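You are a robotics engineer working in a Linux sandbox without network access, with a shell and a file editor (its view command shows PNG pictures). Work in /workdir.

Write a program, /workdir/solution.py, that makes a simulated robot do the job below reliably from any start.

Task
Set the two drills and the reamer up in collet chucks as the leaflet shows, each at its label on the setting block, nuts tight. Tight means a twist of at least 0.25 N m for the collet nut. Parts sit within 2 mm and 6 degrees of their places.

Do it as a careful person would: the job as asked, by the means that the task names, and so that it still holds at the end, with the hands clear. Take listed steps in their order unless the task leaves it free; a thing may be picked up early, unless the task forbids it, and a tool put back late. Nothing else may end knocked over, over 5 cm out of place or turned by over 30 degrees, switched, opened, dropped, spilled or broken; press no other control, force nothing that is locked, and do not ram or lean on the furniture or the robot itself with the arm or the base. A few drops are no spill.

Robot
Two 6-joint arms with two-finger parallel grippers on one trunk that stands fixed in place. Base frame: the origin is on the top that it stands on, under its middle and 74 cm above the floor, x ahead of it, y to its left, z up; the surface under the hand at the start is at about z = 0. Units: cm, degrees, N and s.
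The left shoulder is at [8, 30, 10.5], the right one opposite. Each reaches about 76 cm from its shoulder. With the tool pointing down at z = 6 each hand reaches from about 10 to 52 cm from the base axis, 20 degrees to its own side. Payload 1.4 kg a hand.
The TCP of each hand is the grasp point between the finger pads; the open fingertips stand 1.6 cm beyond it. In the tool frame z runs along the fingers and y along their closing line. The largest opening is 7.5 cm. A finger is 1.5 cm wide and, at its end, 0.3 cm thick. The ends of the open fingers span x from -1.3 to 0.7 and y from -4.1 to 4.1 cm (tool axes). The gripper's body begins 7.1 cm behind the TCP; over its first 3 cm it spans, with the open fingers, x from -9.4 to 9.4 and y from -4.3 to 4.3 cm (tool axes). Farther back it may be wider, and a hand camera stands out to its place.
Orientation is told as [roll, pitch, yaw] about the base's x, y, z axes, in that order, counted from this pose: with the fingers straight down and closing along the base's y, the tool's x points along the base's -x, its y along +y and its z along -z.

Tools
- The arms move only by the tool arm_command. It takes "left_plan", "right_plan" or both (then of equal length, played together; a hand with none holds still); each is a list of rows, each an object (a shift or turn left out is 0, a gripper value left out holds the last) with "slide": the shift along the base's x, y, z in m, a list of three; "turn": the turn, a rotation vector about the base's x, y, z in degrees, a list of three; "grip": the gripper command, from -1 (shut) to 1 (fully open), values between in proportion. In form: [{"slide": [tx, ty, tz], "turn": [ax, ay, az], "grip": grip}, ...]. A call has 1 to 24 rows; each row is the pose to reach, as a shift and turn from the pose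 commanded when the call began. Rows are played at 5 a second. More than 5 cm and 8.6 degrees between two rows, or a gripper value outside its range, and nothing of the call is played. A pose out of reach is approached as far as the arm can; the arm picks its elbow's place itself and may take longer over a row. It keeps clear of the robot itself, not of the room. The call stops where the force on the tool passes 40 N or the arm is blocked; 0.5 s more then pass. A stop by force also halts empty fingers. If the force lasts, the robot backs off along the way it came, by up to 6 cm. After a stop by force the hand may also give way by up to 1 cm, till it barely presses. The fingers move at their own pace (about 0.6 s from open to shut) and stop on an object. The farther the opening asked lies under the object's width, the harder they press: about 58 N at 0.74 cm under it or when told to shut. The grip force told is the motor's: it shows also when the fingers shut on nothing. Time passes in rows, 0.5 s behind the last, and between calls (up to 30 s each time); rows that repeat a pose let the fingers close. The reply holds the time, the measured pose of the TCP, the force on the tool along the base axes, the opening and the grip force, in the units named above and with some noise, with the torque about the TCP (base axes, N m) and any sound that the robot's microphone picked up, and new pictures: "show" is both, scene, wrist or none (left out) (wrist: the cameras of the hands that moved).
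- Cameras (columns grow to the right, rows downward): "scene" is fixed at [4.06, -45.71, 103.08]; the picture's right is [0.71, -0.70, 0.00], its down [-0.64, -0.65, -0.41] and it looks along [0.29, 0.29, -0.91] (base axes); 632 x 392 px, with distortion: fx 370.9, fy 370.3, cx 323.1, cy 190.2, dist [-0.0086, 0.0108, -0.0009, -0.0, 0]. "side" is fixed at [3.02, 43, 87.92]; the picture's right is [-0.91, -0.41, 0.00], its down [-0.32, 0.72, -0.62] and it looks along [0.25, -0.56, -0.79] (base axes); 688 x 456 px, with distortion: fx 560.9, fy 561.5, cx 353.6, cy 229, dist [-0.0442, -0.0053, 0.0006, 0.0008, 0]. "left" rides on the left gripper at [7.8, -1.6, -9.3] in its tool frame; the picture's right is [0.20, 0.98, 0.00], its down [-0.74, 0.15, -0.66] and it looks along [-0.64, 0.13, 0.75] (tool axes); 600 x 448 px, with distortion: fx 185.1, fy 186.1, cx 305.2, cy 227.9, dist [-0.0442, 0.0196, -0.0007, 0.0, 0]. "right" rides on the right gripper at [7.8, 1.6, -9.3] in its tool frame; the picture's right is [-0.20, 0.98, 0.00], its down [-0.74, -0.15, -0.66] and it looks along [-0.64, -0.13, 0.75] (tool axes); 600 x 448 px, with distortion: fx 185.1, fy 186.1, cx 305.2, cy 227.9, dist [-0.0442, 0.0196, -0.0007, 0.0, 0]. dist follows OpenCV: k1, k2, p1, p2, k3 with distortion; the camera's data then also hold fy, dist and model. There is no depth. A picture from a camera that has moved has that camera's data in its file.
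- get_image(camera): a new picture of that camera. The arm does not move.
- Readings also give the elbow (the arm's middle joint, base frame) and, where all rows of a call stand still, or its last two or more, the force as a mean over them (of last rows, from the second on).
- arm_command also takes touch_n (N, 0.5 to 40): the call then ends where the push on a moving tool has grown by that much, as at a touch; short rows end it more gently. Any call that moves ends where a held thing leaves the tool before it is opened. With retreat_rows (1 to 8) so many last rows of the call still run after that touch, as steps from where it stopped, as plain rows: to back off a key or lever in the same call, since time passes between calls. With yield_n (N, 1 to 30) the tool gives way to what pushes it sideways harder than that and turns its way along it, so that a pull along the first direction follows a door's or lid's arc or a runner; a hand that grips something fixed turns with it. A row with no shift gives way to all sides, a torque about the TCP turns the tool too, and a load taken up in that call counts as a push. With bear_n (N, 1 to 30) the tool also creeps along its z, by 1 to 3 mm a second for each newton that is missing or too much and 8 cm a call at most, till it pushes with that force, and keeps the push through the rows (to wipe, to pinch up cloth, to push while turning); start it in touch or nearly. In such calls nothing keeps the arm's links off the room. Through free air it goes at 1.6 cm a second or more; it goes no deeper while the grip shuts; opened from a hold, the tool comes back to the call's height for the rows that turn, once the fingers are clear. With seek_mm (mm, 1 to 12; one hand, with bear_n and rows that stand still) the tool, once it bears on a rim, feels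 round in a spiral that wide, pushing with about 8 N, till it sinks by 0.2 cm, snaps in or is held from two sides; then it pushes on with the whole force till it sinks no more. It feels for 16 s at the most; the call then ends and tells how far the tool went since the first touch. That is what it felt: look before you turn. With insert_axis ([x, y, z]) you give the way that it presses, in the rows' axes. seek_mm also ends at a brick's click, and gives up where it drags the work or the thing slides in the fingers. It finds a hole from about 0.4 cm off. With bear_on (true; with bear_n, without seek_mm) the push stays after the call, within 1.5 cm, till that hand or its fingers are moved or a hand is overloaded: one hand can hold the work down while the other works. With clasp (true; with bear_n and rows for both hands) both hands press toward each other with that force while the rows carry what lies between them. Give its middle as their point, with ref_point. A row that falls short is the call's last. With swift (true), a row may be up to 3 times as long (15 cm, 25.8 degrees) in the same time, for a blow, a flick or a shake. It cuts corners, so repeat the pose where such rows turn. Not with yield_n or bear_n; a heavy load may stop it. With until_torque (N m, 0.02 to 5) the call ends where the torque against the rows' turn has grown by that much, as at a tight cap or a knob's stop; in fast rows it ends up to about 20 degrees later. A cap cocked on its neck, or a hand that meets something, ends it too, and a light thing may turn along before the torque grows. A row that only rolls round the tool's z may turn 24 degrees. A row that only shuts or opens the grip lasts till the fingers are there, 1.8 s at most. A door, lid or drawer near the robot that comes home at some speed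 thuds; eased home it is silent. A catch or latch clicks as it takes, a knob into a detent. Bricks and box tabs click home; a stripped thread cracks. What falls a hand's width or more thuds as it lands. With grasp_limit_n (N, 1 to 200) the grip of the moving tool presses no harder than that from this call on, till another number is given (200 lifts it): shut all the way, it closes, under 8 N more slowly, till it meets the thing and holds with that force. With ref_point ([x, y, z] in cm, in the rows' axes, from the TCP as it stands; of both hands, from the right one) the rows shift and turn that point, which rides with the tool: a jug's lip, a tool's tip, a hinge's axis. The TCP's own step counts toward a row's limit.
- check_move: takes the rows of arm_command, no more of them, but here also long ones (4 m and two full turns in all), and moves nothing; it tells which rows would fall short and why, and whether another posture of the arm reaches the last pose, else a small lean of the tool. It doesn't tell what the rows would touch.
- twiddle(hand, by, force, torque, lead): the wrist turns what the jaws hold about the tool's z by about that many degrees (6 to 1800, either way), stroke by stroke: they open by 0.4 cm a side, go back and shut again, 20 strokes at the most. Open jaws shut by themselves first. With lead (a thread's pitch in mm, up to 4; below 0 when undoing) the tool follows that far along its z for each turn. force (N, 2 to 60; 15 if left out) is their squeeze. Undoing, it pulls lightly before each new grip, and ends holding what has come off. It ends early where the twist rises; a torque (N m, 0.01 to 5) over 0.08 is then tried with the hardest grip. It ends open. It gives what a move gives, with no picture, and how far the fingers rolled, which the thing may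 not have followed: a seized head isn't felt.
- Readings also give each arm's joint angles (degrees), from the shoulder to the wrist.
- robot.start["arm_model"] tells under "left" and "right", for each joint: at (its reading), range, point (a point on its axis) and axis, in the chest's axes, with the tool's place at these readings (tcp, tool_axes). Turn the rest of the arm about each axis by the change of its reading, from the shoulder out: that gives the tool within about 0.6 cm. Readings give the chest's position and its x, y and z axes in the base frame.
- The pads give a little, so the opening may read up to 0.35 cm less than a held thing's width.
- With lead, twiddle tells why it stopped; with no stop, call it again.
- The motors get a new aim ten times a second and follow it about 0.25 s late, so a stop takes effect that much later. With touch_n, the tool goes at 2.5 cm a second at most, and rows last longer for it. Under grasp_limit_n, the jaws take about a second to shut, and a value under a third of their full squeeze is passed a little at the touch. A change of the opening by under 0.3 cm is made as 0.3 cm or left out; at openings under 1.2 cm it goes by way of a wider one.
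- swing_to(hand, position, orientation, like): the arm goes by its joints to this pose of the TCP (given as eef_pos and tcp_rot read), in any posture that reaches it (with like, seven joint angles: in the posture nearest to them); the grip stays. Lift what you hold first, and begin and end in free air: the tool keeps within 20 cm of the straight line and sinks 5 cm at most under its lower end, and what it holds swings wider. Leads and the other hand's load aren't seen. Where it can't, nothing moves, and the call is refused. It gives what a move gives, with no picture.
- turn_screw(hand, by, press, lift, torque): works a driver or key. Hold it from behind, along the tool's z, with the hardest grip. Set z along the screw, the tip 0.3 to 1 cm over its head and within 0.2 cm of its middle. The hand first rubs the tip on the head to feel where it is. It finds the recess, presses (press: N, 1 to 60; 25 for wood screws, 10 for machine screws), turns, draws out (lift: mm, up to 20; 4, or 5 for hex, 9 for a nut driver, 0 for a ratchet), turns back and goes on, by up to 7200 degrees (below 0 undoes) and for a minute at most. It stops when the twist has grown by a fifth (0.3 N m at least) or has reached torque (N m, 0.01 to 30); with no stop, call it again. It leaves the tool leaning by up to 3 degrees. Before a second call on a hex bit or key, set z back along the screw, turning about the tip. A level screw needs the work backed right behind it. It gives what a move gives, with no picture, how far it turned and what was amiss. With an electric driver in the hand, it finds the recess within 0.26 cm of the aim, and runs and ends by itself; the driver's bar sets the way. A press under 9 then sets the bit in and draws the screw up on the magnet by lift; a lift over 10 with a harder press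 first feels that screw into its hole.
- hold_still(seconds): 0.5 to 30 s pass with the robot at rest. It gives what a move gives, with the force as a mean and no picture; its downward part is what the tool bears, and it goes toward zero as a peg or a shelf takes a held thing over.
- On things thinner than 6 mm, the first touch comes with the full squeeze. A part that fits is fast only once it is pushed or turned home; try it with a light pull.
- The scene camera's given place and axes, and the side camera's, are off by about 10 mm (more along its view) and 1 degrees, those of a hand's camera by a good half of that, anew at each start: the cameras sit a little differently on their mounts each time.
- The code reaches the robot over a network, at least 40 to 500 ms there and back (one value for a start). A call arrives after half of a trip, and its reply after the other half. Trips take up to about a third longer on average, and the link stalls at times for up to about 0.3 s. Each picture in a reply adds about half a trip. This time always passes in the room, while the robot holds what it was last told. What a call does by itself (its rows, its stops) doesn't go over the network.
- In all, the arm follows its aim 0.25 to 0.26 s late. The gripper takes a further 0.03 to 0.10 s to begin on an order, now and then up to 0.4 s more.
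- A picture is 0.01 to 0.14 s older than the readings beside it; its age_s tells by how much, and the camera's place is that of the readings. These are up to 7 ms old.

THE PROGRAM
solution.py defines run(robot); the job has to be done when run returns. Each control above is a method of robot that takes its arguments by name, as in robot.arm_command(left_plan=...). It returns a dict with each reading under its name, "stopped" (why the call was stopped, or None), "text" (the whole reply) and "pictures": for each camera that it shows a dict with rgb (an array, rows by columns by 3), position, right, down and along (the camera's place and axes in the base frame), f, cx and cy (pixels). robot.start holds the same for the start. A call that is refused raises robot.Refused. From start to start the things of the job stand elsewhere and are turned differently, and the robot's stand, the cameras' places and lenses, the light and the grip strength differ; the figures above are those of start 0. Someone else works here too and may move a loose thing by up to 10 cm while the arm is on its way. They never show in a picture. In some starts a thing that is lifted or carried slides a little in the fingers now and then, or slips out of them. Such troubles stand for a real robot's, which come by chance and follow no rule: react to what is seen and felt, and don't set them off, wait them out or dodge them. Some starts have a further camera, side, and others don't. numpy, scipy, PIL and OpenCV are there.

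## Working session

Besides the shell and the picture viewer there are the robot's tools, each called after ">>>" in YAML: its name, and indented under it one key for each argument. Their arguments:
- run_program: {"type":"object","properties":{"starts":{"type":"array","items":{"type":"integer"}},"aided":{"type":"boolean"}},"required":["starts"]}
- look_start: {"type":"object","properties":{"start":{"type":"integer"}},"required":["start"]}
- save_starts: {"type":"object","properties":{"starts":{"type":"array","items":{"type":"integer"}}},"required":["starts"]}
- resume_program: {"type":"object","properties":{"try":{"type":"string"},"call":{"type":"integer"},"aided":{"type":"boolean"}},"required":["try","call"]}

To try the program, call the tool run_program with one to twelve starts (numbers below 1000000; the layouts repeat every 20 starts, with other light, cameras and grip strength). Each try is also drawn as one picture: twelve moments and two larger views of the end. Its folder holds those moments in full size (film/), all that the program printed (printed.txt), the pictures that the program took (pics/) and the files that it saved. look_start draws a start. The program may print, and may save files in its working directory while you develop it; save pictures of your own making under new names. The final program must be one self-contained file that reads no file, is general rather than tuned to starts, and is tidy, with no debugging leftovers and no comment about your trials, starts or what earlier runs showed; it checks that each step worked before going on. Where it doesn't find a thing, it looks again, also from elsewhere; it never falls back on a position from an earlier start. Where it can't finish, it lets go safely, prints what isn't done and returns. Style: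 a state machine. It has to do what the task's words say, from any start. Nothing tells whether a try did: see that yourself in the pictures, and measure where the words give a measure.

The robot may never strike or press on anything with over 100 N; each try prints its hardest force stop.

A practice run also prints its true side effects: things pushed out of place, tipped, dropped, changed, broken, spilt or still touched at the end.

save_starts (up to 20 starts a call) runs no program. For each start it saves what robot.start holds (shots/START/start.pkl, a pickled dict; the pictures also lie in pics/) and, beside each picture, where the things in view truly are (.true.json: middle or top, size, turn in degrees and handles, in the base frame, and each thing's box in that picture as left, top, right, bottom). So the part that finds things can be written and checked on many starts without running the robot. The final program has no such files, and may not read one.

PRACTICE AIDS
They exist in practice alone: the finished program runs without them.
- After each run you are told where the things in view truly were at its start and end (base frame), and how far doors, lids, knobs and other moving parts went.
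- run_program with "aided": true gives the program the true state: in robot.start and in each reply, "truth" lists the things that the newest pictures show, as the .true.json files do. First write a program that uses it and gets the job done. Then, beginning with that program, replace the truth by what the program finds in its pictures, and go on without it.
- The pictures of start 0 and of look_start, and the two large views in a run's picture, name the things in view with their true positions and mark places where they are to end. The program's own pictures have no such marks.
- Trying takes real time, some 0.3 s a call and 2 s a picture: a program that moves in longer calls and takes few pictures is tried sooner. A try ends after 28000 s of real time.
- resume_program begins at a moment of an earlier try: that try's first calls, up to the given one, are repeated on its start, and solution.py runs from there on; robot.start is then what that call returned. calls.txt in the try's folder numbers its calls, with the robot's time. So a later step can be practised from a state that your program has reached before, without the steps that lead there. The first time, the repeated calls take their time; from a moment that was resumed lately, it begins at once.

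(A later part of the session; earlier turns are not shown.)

```bash
cd /workdir; cat src/90_job.py
```

```text
# ---------------------------------------------------------------- the job, as a state machine

class State(Enum):
    SURVEY, SEARCH, INSPECT, CHOOSE, APPROACH, GRASP, CARRY, INSERT, RELEASE, TIGHTEN, RECOVER, FINISH = range(12)


LOOKOUTS = {'right': (-55, -5, 40), 'left': (10, -30, -65)}
THREAD_PITCH, TIGHT_TORQUE, FULL_TURN, MOST_TURN = 0.15, 0.5, 1460, 2400
MOST_LOOKS, MOST_SETBACKS = 18, 20
GRIPPING, SLIDING, SLIPPING = (0.2, 0.08, 1), (0.12, 0.5, 2), (0.5, 1.0, 8)


class Job:
    """Each state is a method that does one step, checks it, and names the next state."""

    def __init__(self, robot):
        self.robot, self.cell = robot, Cell(robot)
        self.chart = Chart(self.cell)
        self.planner, self.scout = Planner(self.chart), Scout(self.chart)
        self.move = self.lead = self.watcher = None
        self.setbacks = self.setbacks_in_hand = 0
        self.state = State.SURVEY

    def run(self):
        while self.state:
            self.step()

    def step(self):
        try:
            self.state = getattr(self, self.state.name.lower())()
        except (Setback, self.robot.Refused, np.linalg.LinAlgError) as trouble:
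            print(f'{self.state.name.lower()}: {trouble}')
            self.setbacks += 1
            self.state = State.RECOVER

    def make_way(self, arm):
        self.watcher = None
        park(arm.other)

    def miss(self, part):
        """Give up the belief about where a part is, and have it searched for near its last place."""
        self.scout = Scout(self.chart, part.centre)
        self.chart.forget(part)

    def lose(self, part, why):
        self.miss(part)
        raise Setback(f'the {part.name} {why}')

    # ------------------------------------------------------------ looking for things

    def survey(self):
        cell = self.cell
        for arm in cell.arms:
            self.scout.add(cell.picture(arm.name))
        for arm in (cell.right, cell.left):
            for heading in LOOKOUTS[arm.name]:
                opening = 7.5 if heading == LOOKOUTS[arm.name][0] else 0
                travel(arm, facing_out(arm.side, heading, 24, 21, 12), opening, show='wrist')
                self.scout.add(cell.picture(arm.name))
            park(arm)
        self.scout.compare(cell.picture('scene'))
        return State.SEARCH

    def peer_at(self, point, distance, views):
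        """Add a picture of a point to some others, taken from elsewhere."""
        vantage = self.planner.vantage(point, distance, [view.eye for view in views])
        if vantage:
            arm, tool = vantage
            self.planner.shunned.append(tool)
            self.make_way(arm)
            travel(arm, tool, 7.5, show='wrist')
            views.append(self.cell.picture(arm.name))
            self.scout.add(views[-1])

    def search(self):
        scout, chart = self.scout, self.chart
        scout.find_fixtures()
        self.lead = scout.find_parts() if chart.block else None
        if self.lead is not None and len(scout.refuted) < MOST_LOOKS:
            return State.INSPECT
        if not chart.missing or scout.looks >= MOST_LOOKS:
            scout.conclude()
            return State.CHOOSE if chart.block else State.FINISH
        self.peer_at(scout.next_spot(), 16, [])
        return State.SEARCH

    def inspect(self):
        scout, place, views, margin = self.scout, self.lead, [], -1
        for _ in range(2):
            for _ in range(2):
                self.peer_at(place, 9, views)
            if views:
                margin, part, guess = scout.examine(place, views)
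            if not -0.3 < margin < 0.15:
                break
            place = guess @ part.shape.centre
        if margin > -scout.lenience:
            scout.accept(part, guess, views)
        else:
            scout.refuted.append((self.lead, margin))
        return State.SEARCH

    # ------------------------------------------------------------ moving a part

    def choose(self):
        chart = self.chart
        self.move, self.watcher, self.setbacks_in_hand = None, None, 0
        if chart.slack_nuts:
            return State.TIGHTEN
        level = min(len(chart.stack(station)) for station in range(3))
        if level == len(STEPS):
            return State.FINISH
        kinds = [kind for kind in dict.fromkeys(STEPS[level]) if chart.seats(kind)]
        for kind in sorted(kinds, key=lambda kind: chart.seats(kind)[0].place[1]):
            self.move = self.planner.transfer(kind)
            if self.move:
                return State.APPROACH
        self.scout = Scout(chart)
        self.setbacks += 3
        for part in chart.loose:
            if part.kind in kinds:
                self.lose(part, 'cannot be taken as it seems to lie')
        raise Setback(f'no {kinds[0].name} has been found')

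    def see_part(self):
        move = self.move
        if not self.chart.recognise(self.chart.look(move.arm), move.part, min(0.04 * self.setbacks, 0.16)):
            self.lose(move.part, 'is not where it was')

    def approach(self):
        move = self.move
        self.make_way(move.arm)
        travel(move.arm, backed(move.taking(), STAND_OFF), move.hold.opening + 0.3, show='wrist')
        self.see_part()
        self.setbacks += 0.5 * move.outdated
        return State.CHOOSE if move.outdated and self.setbacks < MOST_SETBACKS else State.GRASP

    def grasp(self):
        move = self.move
        arm, part, hold = move.arm, move.part, move.hold
        arm.glide(backed(move.taking(), 2.5), opening=hold.opening, show='wrist')
        self.see_part()
        if angle(move.planned.axis, part.pose.axis) > 15:
            raise Setback(f'the {part.name} lies otherwise than it seemed')
        for _ in range(3):
            arm.glide(move.taking(), 0.6, touch_n=10)
            if arm.pose.gap(move.taking())[0] < 0.25:
                break
        if arm.pose.gap(move.taking())[0] > 0.45:
            raise Setback(f'the hand does not get to the {part.name}')
        lift = self.planner.lift_for(part.kind, part.pose)
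        arm.grip(0)
        if not hold.fits(arm.width):
            self.lose(part, 'is not between the fingers')
        held = arm.pose.inverse @ part.pose
        part.put(held.shifted(-Y * (held @ (Z * hold.height))[1]), np.zeros(6), arm.linkage)
        arm.held, part.hold = part, hold
        self.cell.kalman.loosen(part.slot, self.slide(*GRIPPING))
        retreat(arm, Z, lift, lift, show='wrist')
        self.see_load(self.see_seat())
        return State.CARRY

    def slide(self, level, down, tilt):
        """How the part may have moved between the pads: by so many cm level and down, and so many degrees."""
        part = self.move.part
        R = part.placement.R
        spread = doubt(part.shape, R, 0, (0.6, tilt + 4 * self.move.droops, 0.6), 3, Z * part.hold.height)
        spread[:3, :3] = R.T @ np.diag((1, 0.2, 1)) @ self.move.arm.pose.R.T * (level, level, down)
        return spread

    def see_seat(self):
        """Pictures from the hand at work and from the one that looks on."""
        views = [self.chart.look(arm) for arm in (self.move.arm, self.watcher) if arm]
        for view, below in itertools.product(views, self.chart.stack(self.move.seat.station)):
            if norm(below.centre - view.eye) < 32:
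                self.cell.measure(view, below, 0.45)
        return views

    def follow(self, views, least):
        """Whether all the pictures show the part where it is believed to be in the fingers."""
        return all([self.cell.measure(view, self.move.part, least) for view in views])

    def see_load(self, views):
        """Measure how the part has moved in the fingers; of a thin tool only a view from the side tells that."""
        part, droops = self.move.part, self.move.droops
        thin = part.shape in TOOLS
        pivots = [Pose().turned(about(part.placement.R[1], degrees), Z * part.hold.height)
                  for degrees in (range(-30, 31, 10) if droops else (0,))]
        trials = ((SLIDING, 0.5), (SLIPPING, 0.45), (SLIDING, 0.3))[self.setbacks_in_hand > 0:]

        def seen(view):
            spins = part.spins if droops or view is views[0] else [Pose()]
            steps = [pivot @ spin for pivot in pivots for spin in spins]
            return any(self.cell.track(view, part, self.slide(*way), least, steps) for way, least in trials)

        self.follow(views[:thin], 0.4)
        if views[thin:] and not any([seen(view) for view in views[thin:]]):
            raise Setback(f'the {part.name} cannot be made out between the fingers')

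    def watch(self):
        """Have the idle hand look on from the side."""
        move = self.move
        tool = move.seat.carrier and not self.watcher and self.planner.outpost(move)
        if tool:
            with suppress(Setback):
                travel(move.arm.other, tool, 7.5)
                self.watcher = move.arm.other
                self.cell.kalman.loosen(move.part.slot, self.slide(*SLIDING))

    def carry(self):
        giving_up = self.setbacks_in_hand > 1 + (self.move.seat.carrier is not None)
        move = self.planner.destination(self.move, giving_up)
        if not move:
            raise Setback(f'the {self.move.part.name} cannot be set down as it is held')
        self.move = move
        self.make_way(move.arm)
        travel(move.arm, move.placing(move.seat.entry + 1.5), show='wrist')
        if move.part.shape in TOOLS or move.planned.axis[2] < 0.9:
            self.watch()
        self.see_load(self.see_seat())
        shifted = move.arm.pose.gap(move.placing(move.seat.entry + 1.5))[1] > 10
        self.setbacks_in_hand += 0.5 * shifted
        return State.CARRY if shifted and not giving_up else State.INSERT

    def lowest(self):
        """How far above its seat the part has to be let go, for the fingers to stay clear."""
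        move = self.move
        room = Room(move.arm)
        return next((lift for lift in np.arange(0, move.seat.entry, 0.1)
                     if room.hand_gap(move.placing(lift), move.arm.width + 0.2) > 0.25), move.seat.entry - 1)

    def line_up(self):
        """Hover just above the seat until the pictures show the part in line with it."""
        move = self.move
        for lift in (0.8, 0.4, 0.3, 0.3, 0.3):
            move.arm.glide(move.placing(move.seat.entry + lift), 0.6, show='wrist')
            views = self.see_seat()
            if not self.follow(views, 0.5):
                self.see_load(views)
            if lift < 0.5 and move.seat.misfit(move.part)[0] < 0.1:
                break

    def depth(self):
        """By a new look: how far the part has gone into its seat; nothing if it is beside it."""
        move = self.move
        self.follow(self.see_seat(), 0.45)
        aside, above, _ = move.seat.misfit(move.part)
        return move.seat.entry - above if aside < 0.65 else 0.0

    def deep_enough(self, depth):
        """Whether the part may be let go; all but a nut slide home from part of the way."""
        return depth > (self.move.seat.entry - self.lowest() - 0.35 if self.move.part.shape is NUT else 1.6)

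    def lower(self):
        """Lower the part, with a halt where it should have entered; whether it is down."""
        move = self.move
        entry, lowest = move.seat.entry, self.lowest()
        lifts = [*np.arange(entry + 0.1, entry - 0.8, -0.2), *np.arange(entry - 1.1, lowest, -0.45)]
        lifts = [lift for lift in lifts if lift > lowest] + [lowest if lowest else -0.3]
        depth = entry - move.above
        for halt in (entry - 0.8, -1, -1, -1)[not self.watcher:]:
            goals = [move.placing(lift) for lift in lifts if halt < lift < move.above] or [move.arm.pose]
            move.arm.play(move.arm.postures(goals + goals[-1:]), touch_n=7, show='wrist')
            before, depth = depth, self.depth()
            if depth > entry - lowest - 0.35:
                return True
            if depth < max(before, 0) + 0.25:
                break
        return self.deep_enough(depth)

    def seek(self, millimetres):
        """Feel round for the hole; whether the part went in."""
        move, arm = self.move, self.move.arm
        axis = arm.reading.R @ arm.pose.R.T @ -move.seat.pose().axis
        arm.play([arm.linkage.q] * 2, bear_n=6, seek_mm=millimetres, insert_axis=axis.tolist(), show='wrist')
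        arm.aim = arm.reading
        return self.deep_enough(self.depth())

    def back_out(self):
        """Lift the part straight up until it is free, and see how the push has moved it in the fingers."""
        move = self.move
        lift = np.clip(move.seat.entry + 1 - move.above, 1, 9)
        retreat(move.arm, Z, lift, lift, show='wrist')
        self.watch()
        self.see_load(self.see_seat())

    def insert(self):
        move = self.move
        if not move.seat.carrier:
            move.arm.glide(move.placing(-0.4), 0.4, touch_n=6)
            return State.RELEASE
        for millimetres in (0, 0, 4, 0):
            self.line_up()
            if self.lower() or millimetres and self.seek(millimetres):
                return State.RELEASE
            self.back_out()
        raise Setback(f'the {move.part.name} does not go in')

    def see_seated(self):
        """Whether the hand that has let the part go sees it near its seat, and then the one that looks on."""
        arm, part = self.move.arm, self.move.part
        leeway = doubt(part.shape, part.placement.R, (0.15, 0.15, 0.5), 3)
        spins = part.spins[:None if self.move.seat.station is None else 1]
        fits = [self.cell.track(self.chart.look(arm), part, leeway, 0.35, spins)]
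        if self.watcher:
            with suppress(Setback):
                park(arm)
            fits.append(self.cell.track(self.chart.look(self.watcher), part, leeway, 0.35, spins))
        return all(fits) and (part.shape not in TOOLS or np.mean([fit.support for fit in fits]) > STANDING_TOOL)

    def release(self):
        move, chart = self.move, self.chart
        arm, part, seat = move.arm, move.part, move.seat
        arm.held = None
        if seat.carrier:
            chart.settle(part, seat)
            part.station = None
        else:
            chart.admit(part, seat.settled @ Pose(R=about(Z, move.spin)))
        arm.grip(move.hold.opening)
        withdraw(arm, 3.5, show='wrist')
        if not seat.carrier:
            self.see_part()
        elif not (self.see_seated() and chart.seated(part)):
            self.lose(part, 'does not sit in its place')
        if part.station is None:
            self.setbacks += 1
            self.planner.shunned.append(arm.pose)
        else:
            self.setbacks, self.planner.shunned = 0, []
        return State.CHOOSE if self.setbacks <= MOST_SETBACKS else State.FINISH

    # ------------------------------------------------------------ tightening

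    def tighten(self):
        nut = self.chart.slack_nuts[0]
        chuck, plan = nut.carrier, self.planner.stroke(nut)
        if not plan:
            raise Setback('neither arm can turn the nut')
        arm, pitch, first, last = plan

        def tool(azimuth):
            return Pose(chuck.pose @ (Z * nut.placement.p[2])) @ NUT_HOLD.grasp(azimuth, pitch)

        def heading():
            return (first + last) / 2 + wrap(bearing(-arm.pose.R[:, 0]) - (first + last) / 2)

        def swing(end, step=7.8):
            count = int(abs(end - heading()) / step) + 1
            return arm.postures(map(tool, [*np.linspace(heading(), end, count + 1)[1:], end]))

        def turn(end, opening, step=7.8, **options):
            start = heading()
            reply = arm.play([arm.linkage.q] * 2 + swing(end, step), opening, 0.3, **options)
            if abs(arm.width - NUT_HOLD.width) > 0.25:
                raise Setback('the fingers do not have the nut')
            nut.turned += start - heading()
            sunk = THREAD_PITCH * np.clip(nut.turned, 0, FULL_TURN) / 360
            nut.placement = Pose(Z * (NUT_KIND.seat - sunk), nut.placement.R)
            return reply['stopped']

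        def screw_on():
            while not nut.tight and nut.turned < MOST_TURN:
                arm.play([arm.linkage.q] + swing(first), STROKE_OPENING, 0.3)
                squeeze, step = (0.35, 7.8) if nut.turned < FULL_TURN - 250 else (0.6, 4)
                stopped = turn(last, NUT_HOLD.width - squeeze, step, until_torque=0.3)
                while stopped and not nut.tight and heading() > last - 3:
                    turn(heading() - 3, 0)
                    nut.tight = arm.torque[2] > TIGHT_TORQUE

        def screw_off():
            nut.tight = False
            for _ in range(int((nut.turned + 90) / (first - last)) + 1):
                arm.play([arm.linkage.q] + swing(last), STROKE_OPENING, 0.3)
                turn(first, 0, until_torque=1.2)

        self.make_way(arm)
        middle = (first + last) / 2
        self.planner.shunned.append(backed(tool(middle), STROKE_STAND_OFF))
        travel(arm, backed(tool(middle), STROKE_STAND_OFF), STROKE_OPENING + 0.6, show='wrist')
        self.cell.measure(self.chart.look(arm), chuck, 0.4)
        arm.glide(tool(middle), 1.0, opening=STROKE_OPENING)
        screw_on()
        if nut.turned < FULL_TURN / 2:
            screw_off()
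            screw_on()
        arm.grip(STROKE_OPENING + 0.6)
        withdraw(arm, 3.5, show='wrist')
        if not nut.tight:
            nut.station, nut.turned = None, 0.0
            raise Setback('the nut does not take the thread')
        return State.CHOOSE

    # ------------------------------------------------------------ when something goes wrong

    def recover(self):
        move, cell = self.move, self.cell
        if self.setbacks > MOST_SETBACKS + 4:
            return State.FINISH
        if move and move.arm.held and move.hold.fits(move.arm.width):
            return self.recover_in_hand()
        self.move = None
        if move and move.arm.held:
            self.miss(move.part)
            move.arm.held = None
        elif move and move.part in self.chart.loose:
            self.planner.shunned.append(move.taking())
        if move and move.part in self.chart.missing:
            cell.take(self.robot.hold_still(seconds=2))
            self.scout.add(cell.picture(move.arm.name))
        for arm in cell.arms:
            if arm.pose.p[2] < 14 or Room(arm, alone=True).gap(arm.linkage.q, arm.width) < 1:
                arm.grip(min(arm.width + 1.2, 7.5))
                withdraw(arm, 5)
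        if self.setbacks > MOST_SETBACKS:
            return State.FINISH
        if not self.chart.missing:
            return State.CHOOSE
        for arm in cell.arms:
            park(arm)
        self.scout.compare(cell.picture('scene'))
        return State.SEARCH

    def recover_in_hand(self):
        """Lift the part clear, to try another way to a seat or to put it down."""
        move = self.move
        self.setbacks_in_hand += 1
        self.planner.shunned.append(move.placing(0))
        if self.setbacks_in_hand < 5 and Room(move.arm, alone=True).gap(move.arm.linkage.q, move.arm.width) < 0.5:
            lift = np.clip(move.seat.entry + 1 - move.above, 1, 9)
            retreat(move.arm, Z, lift, lift)
        return State.CARRY

    def finish(self):
        for station, colour in enumerate(('red', 'blue', 'yellow')):
            stack = self.chart.stack(station)
            undone = [f'no {step[station].name} is set in' for step in STEPS[len(stack):]]
            if undone or not stack[-1].tight:
                print(f'Not done at the {colour} label:', ', '.join(undone) or 'the nut is not tight')
        for arm in self.cell.arms:
            with suppress(Setback, self.robot.Refused):
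                if arm.held:
                    arm.held, height = None, (arm.held.pose @ arm.held.shape.corners)[:, 2].min()
                    arm.glide(arm.pose.shifted(-Z * height), 0.5, touch_n=6)
                    arm.grip(min(arm.width + 2, 7.5))
                    withdraw(arm, 5)
                park(arm)


def run(robot):
    Job(robot).run()
```

```bash
cd /workdir; cat src/70_chart.py src/75_scout.py
```

```text
# ---------------------------------------------------------------- keeping track of things

class Part(Thing):
    """A chuck, collet, tool or nut."""

    def __init__(self, kalman, kind):
        super().__init__(kalman, kind.name, kind.shape, Pose(), np.zeros(6))
        self.kind = kind
        self.hold = None       # how the fingers have it
        self.station = None    # the label at which it has been set in
        self.turned = 0.0      # how far a nut has been screwed on
        self.tight = False
        self.flutes = 0.0      # the evidence that a lying tool is believed the right way round

    @property
    def spins(self):
        """The turns about its axis that a picture from afar does not tell apart."""
        return [Pose(R=about(Z, spin)) for spin in ((0, 26, -26, 52, -52, 78, -78) if self.shape is CHUCK else (0,))]


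@dataclass
class Seat:
    """Where a part is to be set down: in the block, in a chuck, or for a while on the bench."""
    placement: Pose
    entry: float = 0.5
    spins: tuple = tuple(range(0, 360, 15))
    carrier: Thing = None
    station: int = None
    settled: Pose = None    # on the bench: how the part ends when it is let go

    def pose(self, spin=0, lift=0.0):
        pose = self.carrier.pose @ self.placement if self.carrier else self.placement
        return Pose(pose.p + Z * lift, pose.R @ about(Z, spin))

    @property
    def place(self):
        return self.pose().p

    def misfit(self, part):
        """How far a part is beside the seat, how far above it, and how much it leans."""
        seat, pose = self.pose(), part.pose
        return apart(pose.p, seat.p), (pose.p - seat.p)[2], angle(pose.axis, seat.axis)

    def holds(self, part):
        aside, above, lean = self.misfit(part)
        return aside < 0.7 and abs(above) < (1.2 if part.shape in TOOLS else 0.4) and lean < 7


class Chart:
    """The block, the stands and the parts, as far as they have been found."""

    def __init__(self, cell):
        self.cell = cell
        self.fixed, self.overview = {}, None
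        self.parts = [Part(cell.kalman, kind) for step in STEPS for kind in step]

    @property
    def block(self):
        return self.fixed.get(BLOCK)

    @property
    def loose(self):
        return [part for part in self.parts if part.station is None and part in self.cell.things]

    @property
    def missing(self):
        return [part for part in self.parts if part not in self.cell.things]

    @property
    def slack_nuts(self):
        return [part for part in self.parts if part.kind is NUT_KIND and part.station is not None and not part.tight]

    def stack(self, station):
        """The parts set in at a label, from the chuck upward."""
        return [part for part in self.parts if part.station == station and station is not None]

    def seats(self, kind):
        """The empty seats that are ready for a part of this kind."""
        seats = []
        for station in range(3):
            stack = self.stack(station)
            if self.block and len(stack) < len(STEPS) and STEPS[len(stack)][station] is kind:
                socket = Pose(((station - 1) * SOCKET_PITCH, 0, BLOCK_TOP - SHANK))
                seats.append(Seat(Pose(Z * kind.seat), kind.entry, carrier=stack[0], station=station) if stack else
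                             Seat(socket, kind.entry, (0, 180), self.block, station))
        return sorted(seats, key=lambda seat: seat.place[1])

    def perches(self, kind):
        """Where a chuck can wait in an empty socket, turned so that its flange rests on the rails."""
        rise, spins = BLOCK.RAIL_TOP - BLOCK_TOP, tuple(spin for spin in Seat.spins if spin % 180)
        return [Seat(seat.placement.shifted(Z * rise), seat.entry - rise, spins, self.block)
                for seat in self.seats(kind) if kind is CHUCK_KIND]

    def berths(self, kind):
        """Every place where a part of this kind may stand in something."""
        return self.holes(kind.shape) + self.seats(kind) + self.perches(kind)

    def vacant(self, seats, but=None):
        return [seat for seat in seats
                if all(apart(part.pose.p, seat.place) > 2 for part in self.loose if part is not but)]

    def holes(self, shape):
        """Where a part of this shape may stand in a stand."""
        stand = self.fixed.get(CHUCK_STAND if shape is CHUCK else TOOL_STAND)
        holes = CHUCK_HOLES if shape is CHUCK else TOOL_HOLES if shape in TOOLS else COLLET_HOLES
        return [Seat(Pose(hole), carrier=stand) for hole in holes] if stand and shape is not NUT else []

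    def ground(self, points):
        """The height of whatever stands on the bench at these points."""
        heights = np.zeros(len(points))
        for thing in self.cell.things:
            for solid in thing.shape.solids if thing.shape not in (LEAFLET, WALL) else ():
                heights = np.maximum(heights, Solid(thing.pose @ solid.corners).tops(points * (1, 1, 0)))
        return heights

    def handy(self, places, radius):
        """Which places lie within a radius of the block and on this side of the wall."""
        walls = [thing.pose.local(places)[..., 1] < -1 for thing in self.cell.things if thing.shape is WALL]
        return np.all([apart(places, self.block.centre) < radius, *walls], 0)

    def admit(self, part, pose):
        """Enter a part at a found pose; an upright one stands in a hole or on the bench."""
        shape, upright = part.shape, pose.axis[2] > 0.99
        lean = vec(1, 1, 0) * (2 if shape is CHUCK or shape in TOOLS else 0.2)
        berth = min((berth for berth in self.berths(part.kind) if apart(berth.place, pose.p) < 1.6),
                    key=lambda berth: norm(berth.place - pose.p), default=None)
        if upright and berth:
            R = berth.carrier.pose.R.T @ pose.R
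            part.put(Pose(berth.placement.p, R), doubt(shape, R, (0.12, 0.12, 0.03), lean, 12, Z), berth.carrier)
        elif upright and pose.p[2] < 0.5:
            part.put(Pose(pose.p * (1, 1, 0), pose.R), doubt(shape, pose.R, (0.5, 0.5, 0.03), lean, 12))
        else:
            rise, tilt = (0.15 if shape is CHUCK else 0.06, 2) if at_rest(shape, pose) else (0.4, 8)
            part.put(pose, doubt(shape, pose.R, (0.5, 0.5, rise), (tilt, tilt, 8), 12))
        if part not in self.cell.things:
            self.cell.things.append(part)

    def settle(self, part, seat):
        """Enter a part as standing in a seat; a perched chuck keeps its spin."""
        placement = seat.placement
        if seat.station is None:
            R = seat.carrier.pose.R.T @ part.pose.R
            placement = Pose(placement.p, turning(R[:, 2], Z) @ R)
        part.put(placement, doubt(part.shape, placement.R, (0.08, 0.08, 0.03), 0.5, 2), seat.carrier)
        part.station = seat.station

    def seated(self, part):
        """Whether a part is found standing in one of its seats, as which it is then entered."""
        for seat in self.seats(part.kind) + self.perches(part.kind):
            if seat.holds(part):
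                self.settle(part, seat)
                return True
        return False

    def forget(self, thing):
        if thing in self.cell.things:
            self.cell.things.remove(thing)
        if thing in self.parts:
            thing.put(thing.pose, np.zeros(6))
            thing.station, thing.turned, thing.tight, thing.flutes = None, 0.0, False, 0.0
        else:
            del self.fixed[thing.shape]

    def bearings(self, view):
        """Correct the camera's place by the fingers and by the large things in its picture."""
        for arm in self.cell.arms:
            if view.camera is arm.camera:
                self.cell.measure(view, arm.hand, 0.55)
        for thing in sorted(self.fixed.values(), key=lambda thing: norm(thing.centre - view.camera.pose.p)):
            if thing.shape is not LEAFLET:
                self.cell.measure(view, thing, 0.55)
        view.posture = self.cell.posture
        return view

    def look(self, arm):
        return self.bearings(self.cell.picture(arm.name))

    def resemblance(self, view, part):
        """How well the colours in a picture agree with a part's believed place; a tool may mirror any colour."""
        score = likeness([Sight(self.cell, view, [part])], part.shape, part.pose.R, part.pose.p[None])[0]
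        return max(score, 0) if part.shape in TOOLS else score

    def read_flutes(self, view, part):
        """Turn the belief about a lying tool round if the pictures so far show its flutes at the other end."""
        if part.shape in TOOLS and part.pose.axis[2] < 0.95:
            part.flutes += fluting(self.cell, view, part)
            if part.flutes < 0:
                self.admit(part, part.pose @ Pose(Z * TOOL_LENGTH, about(X, 180)))
                part.flutes *= -1

    def recognise(self, view, part, lenience):
        """Whether a close picture shows a loose part at about its place, which it then corrects."""
        leeway = doubt(part.shape, part.pose.R, (0.8, 0.8, 0.05), (2, 2, 6), 8)
        fit = self.cell.track(view, part, leeway, 0.3 - lenience / 3, part.spins)
        if not fit or fit.support + self.resemblance(view, part) < part.kind.least + 0.1 - lenience:
            return False
        self.read_flutes(view, part)
        return True


# ---------------------------------------------------------------- finding things in the pictures

def within_reach(places):
    return places[np.min([np.linalg.norm(places - foot(side), axis=1) for side in SIDES.values()], 0) < 64]


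def detail(image):
    """How much each pixel stands out from its surroundings."""
    return np.linalg.norm(image - cv2.GaussianBlur(image, (0, 0), 6), axis=2)


def blotches(details):
    return cv2.GaussianBlur(np.clip(details - 0.1, 0, 0.3), (0, 0), 3)


STANDING_TOOL = 0.48    # the support from which a tool is taken to stand in a known hole
BENCH = within_reach(grid((2, 68), (-92, 70), 0.6))
WIDE_BENCH = grid((14, 74), (-68, 40), 1.2)
FIXTURES = {LEAFLET: 'leaflet', TOOL_STAND: 'tool stand', CHUCK_STAND: 'chuck stand'}


class Scout:
    """One search: the pictures taken for it, the places that hint at a part, and those looked at in vain."""

    def __init__(self, chart, lost_at=None):
        self.chart, self.cell, self.lost_at = chart, chart.cell, lost_at
        self.views, self.overview, self.hints, self.refuted = [], None, [], []
        self.places = within_reach(grid((4, 64), (-86, 62), 2))
        self.coverage = np.zeros(len(self.places))
        self.looks = 0

    @property
    def lenience(self):
        """How far a rating may fall short; it grows as the search goes on."""
        return 0.015 * np.clip(self.looks + len(self.refuted) - 4, 0, 10)

    def handy(self, places):
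        """Which places are worth searching; their ring widens with every look."""
        return self.chart.handy(places, 53 + 2 * self.looks) if self.chart.block else True

    def fresh(self, places):
        """Which of these have not been looked at in vain."""
        refuted = [apart(places, place) > 3 for place, margin in self.refuted if margin <= -self.lenience]
        return np.all([self.handy(places), *refuted], 0)

    def add(self, view):
        self.views = [*self.views[:9], *self.views[9:][-5:], self.chart.bearings(view)]
        told = Sight(self.cell, view).read(self.places + Z, np.zeros((1, 3)), np.array([RED]))[:, 0, 1]
        self.coverage += told ** 3

    def uncovered(self, view):
        """The pixels of a picture that show neither an arm nor a known part."""
        others = [thing for thing in self.cell.things if thing not in self.chart.parts]
        return 1 - view.spread(self.cell.hidden(view.camera, view.ends(), others), 7)

    def compare(self, view):
        """Take hints from what has changed in the fixed camera's picture since the last search."""
        self.add(view)
        self.overview = view
        if not self.chart.overview:
            return
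        earlier, free = self.chart.overview
        free = free * self.uncovered(view)
        change = np.log((view.blurred(0.9) + 8) / (earlier.blurred(0.9) + 8)) * free[..., None]
        self.review(view, np.linalg.norm(change, axis=2) > 0.3)
        change = blotches(np.minimum(detail(change), 1.5 * detail(np.log(view.blurred(0.9) + 8))) * free)
        spots = BENCH + np.outer(self.chart.ground(BENCH) + 1, Z)
        strength = view.values(change, spots) * self.handy(spots)
        while strength.max() > 0.012 and len(self.hints) < 5:
            self.hints.append(spots[strength.argmax()])
            strength[apart(spots, self.hints[-1]) < 6] = 0

    def review(self, view, changed):
        """Forget a stand that has been moved, and what stood in it."""
        for stand in [thing for thing in self.chart.fixed.values() if thing.shape in (TOOL_STAND, CHUCK_STAND)]:
            if view.values(changed.astype(np.float32), stand.pose @ stand.shape.skin[:, :3]).mean() > 0.25:
                for part in self.chart.loose:
                    if stand.shape.solids[-1].distance(stand.pose.local(part.pose.p)) < 0.5:
                        self.chart.forget(part)
                self.chart.forget(stand)
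                self.lost_at = None

    def conclude(self):
        for view in self.cell.recall([self.overview]):
            self.chart.overview = view, self.uncovered(view)

    def sights(self, views):
        return [Sight(self.cell, view) for view in self.cell.recall(views)]

    def remeasure(self):
        for view in self.cell.recall(self.views):
            self.chart.bearings(view)

    def next_spot(self):
        """The part of the bench most worth a further look."""
        self.looks += 1
        centre, reach = (self.lost_at, 12) if self.lost_at is not None else (vec(28, -10, 0), 40)
        want = np.exp(-1.5 * self.coverage - apart(self.places, centre) / reach)
        want *= (self.chart.ground(self.places) < 1) & self.handy(self.places)
        gaps = apart(self.places[:, None], self.places)
        best = (np.exp(-(gaps / 8) ** 2) @ want * np.sqrt(want)).argmax()
        self.coverage += 0.5 * np.exp(-(gaps[best] / 6) ** 2)
        return self.places[best]

    def find_fixtures(self):
        cell, fixed = self.cell, self.chart.fixed
        if BLOCK not in fixed:
            found = [(*best, view) for view in cell.recall(self.views)
                     for best in search([Sight(cell, view)], BLOCK, BENCH)]
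            score, pose, view = max(found, key=lambda item: item[0], default=(0, None, None))
            if score < 0.45:
                return
            fixed[BLOCK] = cell.add('block', BLOCK, pose, spread_of((1.5, 1.5, 0.02), (0.02, 0.02, 3)))
            self.views.insert(0, self.views.pop(self.views.index(view)))
            self.remeasure()
        known = len(fixed)
        for shape, name in FIXTURES.items():
            for score, pose in search(self.sights(self.views), shape, WIDE_BENCH) if shape not in fixed else ():
                if score > 0.5:
                    fixed[shape] = cell.add(name, shape, pose, spread_of((0.8, 0.8, 0.02), (0.02, 0.02, 3)))
                if score > 0.5 and shape is LEAFLET:
                    cell.add('wall', WALL, Pose(pose @ vec(0, 9.65, 0), fixed[BLOCK].pose.R), np.zeros(6))
        if len(fixed) > known:
            self.remeasure()

    def find_tools(self):
        """Tell the tools in their stand apart by their colours."""
        parts = [part for part in self.chart.missing if part.shape in TOOLS]
        holes = [hole.place for hole in self.chart.vacant(self.chart.holes(TOOLS[0]))]
        if parts and holes and self.lost_at is None:
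            sights = self.sights(self.views)
            scores = np.array([likeness(sights, part.shape, np.eye(3), np.array(holes)) for part in parts])
            for i, j in zip(*linear_sum_assignment(-scores)):
                self.chart.admit(parts[i], Pose(holes[j]))

    def oddity(self, places):
        """The place that stands out most from the bare bench in the fixed camera's picture, and by how much."""
        spots = places + 1.5 * Z
        for view in self.cell.recall([self.overview]):
            free = 1 - view.spread(self.cell.hidden(view.camera, view.ends()), 9)
            odd = blotches(detail(np.log(view.blurred(0.9) + 8)) * free)
            at, *around = (view.values(odd, spots + way) for way in (0, *ring(6.5, 0, 16)[:, :3]))
        strength = 5 * (at - np.max(around, 0))
        return strength.max(), spots[strength.argmax()]

    def find_parts(self):
        """Enter the parts that plainly stand upright. Gives the likeliest place for another, or None."""
        self.find_tools()
        places, leads = BENCH[self.fresh(BENCH)], []
        for kind in dict.fromkeys(part.kind for part in self.chart.missing):
            parts = [part for part in self.chart.missing if part.kind is kind]
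            for score, pose in search(self.sights(self.views), kind.shape, places, len(parts) + 2):
                if parts and score > kind.least and pose.axis[2] > 0.99 and self.lost_at is None \
                        and kind not in TOOL_KINDS:
                    self.chart.admit(parts.pop(), pose)
                elif parts:
                    leads.append((min(score / kind.least, 1.5), pose @ kind.shape.centre))
        least = np.clip(0.35 + 0.15 * (len(self.refuted) - self.looks), 0.25, 0.9)
        leads = [lead for lead in (*leads, self.oddity(places)) if lead[0] > least] + [(0.3, hint) for hint in self.hints]
        if self.lost_at is not None:
            below = self.lost_at * (1, 1, 0)
            leads.append((0.7, below + Z * (self.chart.ground(below[None])[0] + 1)))
            leads = [(worth + 1.2 * any(apart(hint, place) < 5 for hint in self.hints) - apart(below, place) / 40, place)
                     for worth, place in leads]
        leads = [lead for lead in leads if self.chart.missing and self.fresh(lead[1])]
        return max(leads, key=lambda lead: lead[0])[1] if leads else None

    def resting(self, shape, place):
        """For each way that a shape can be turned, the places near a spot where it would stay so."""
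        ground = self.chart.ground(grid((-12, 12), (-12, 12), 0.25) + place).reshape(97, 97)
        props = cv2.dilate(ground, np.ones((5, 5)))
        shifts = grid((-3.6, 3.6), (-3.6, 3.6), 0.3)
        points = np.vstack([shape.corners, shape.cloud[::len(shape.cloud) // 80 + 1]]) - shape.centre
        turns = [about(Z, yaw) @ rest.pose.R for rest in RESTS[shape]
                 for yaw in range(0, rest.yaws.stop, max(rest.yaws.step // 2, 1))]
        ways = [way for way in sphere(1500) if 0 < way[2] < 0.9] if shape in TOOLS else sphere(300)
        for i, R in enumerate(turns + [turning(Z, way) for way in ways if ground[16:-16, 16:-16].any()]):
            cloud, places = points @ R.T, place * (1, 1, 0) + shifts - R @ shape.centre
            cells = tuple(np.rint((shifts[:, None, :2] + cloud[:, :2] + 12) / 0.25).astype(int).T[::-1])
            needed, level, under = ground[cells].T - cloud[:, 2], -cloud[:, 2].min(), props[cells].T
            if i < len(turns):
                yield R, places[(needed > level + 0.3).mean(1) < 0.2] + level * Z
            touching = needed.max(1)[:, None] + cloud[:, 2] - under < 0.12
            borne = (touching @ (cloud @ ring(1, 0, 8)[:, :3].T > -0.35)).all(1) & (touching * under).any(1)
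            yield R, (places + np.outer(needed.max(1), Z))[borne]

    def guesses(self, sights, part, place):
        """The likeliest poses of a part near a place: at rest on something, propped up, or in a hole."""
        shape, found, chosen = part.shape, [], []
        for R, places in self.resting(shape, place):
            if len(places):
                scores = agreement(sights, shape, R, places)
                pose = Pose(places[scores.argmax()], R)
                found.append((scores.max() + 0.1 * at_rest(shape, pose), pose))
        for _, pose in sorted(found, key=lambda item: -item[0]):
            alike = [other for other in chosen if abs(other.axis[2] - pose.axis[2]) < 0.2]
            if len(chosen) < 7 and len(alike) < 3 and all(angle(pose.axis, other.axis) > 14 for other in alike):
                chosen.append(pose)
        berths = self.chart.vacant(self.chart.berths(part.kind), part)
        return chosen + [Pose(berth.place) for berth in berths if apart(berth.place, place) < 5]

    def fit(self, part, guess, views):
        self.chart.admit(part, guess)
        for view in self.cell.recall(views):
            self.cell.measure(view, part, 0.2)

    def rating(self, part, guess, views, sights):
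        """By how much a part, fitted to all the views from a guess, passes for being there."""
        with self.cell.kalman.supposing():
            self.fit(part, guess, views)
            fits = [fit for view in self.cell.recall(views) if (fit := self.cell.align(view, part)[0])]
            support = sum(fit.support * fit.length for fit in fits) / (sum(fit.length for fit in fits) + 40)
            rating = support + agreement(sights, part.shape, part.pose.R, part.pose.p[None])[0] / 2
            needed = STANDING_TOOL if part.shape in TOOLS and part.carrier else part.kind.sure
        self.chart.forget(part)
        return rating + 0.08 * at_rest(part.shape, guess) - needed

    def examine(self, place, views):
        """Which missing part the views show best near a place: its rating, the part and its rough pose."""
        sights = self.sights(views)
        parts = {part.kind: part for part in self.chart.missing}.values()
        guesses = [(part, pose @ spin) for part in parts
                   for pose in self.guesses(sights, part, place) for spin in part.spins]
        rated = [(self.rating(*guess, views, sights), *guess) for guess in guesses]
        return max(rated, key=lambda item: item[0], default=(-1, None, None))

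    def accept(self, part, guess, views):
        self.fit(part, guess, views)
        for view in self.cell.recall(views):
            self.chart.read_flutes(view, part)
        self.hints = [hint for hint in self.hints if apart(hint, part.centre) > 6]
        self.chart.seated(part)
```

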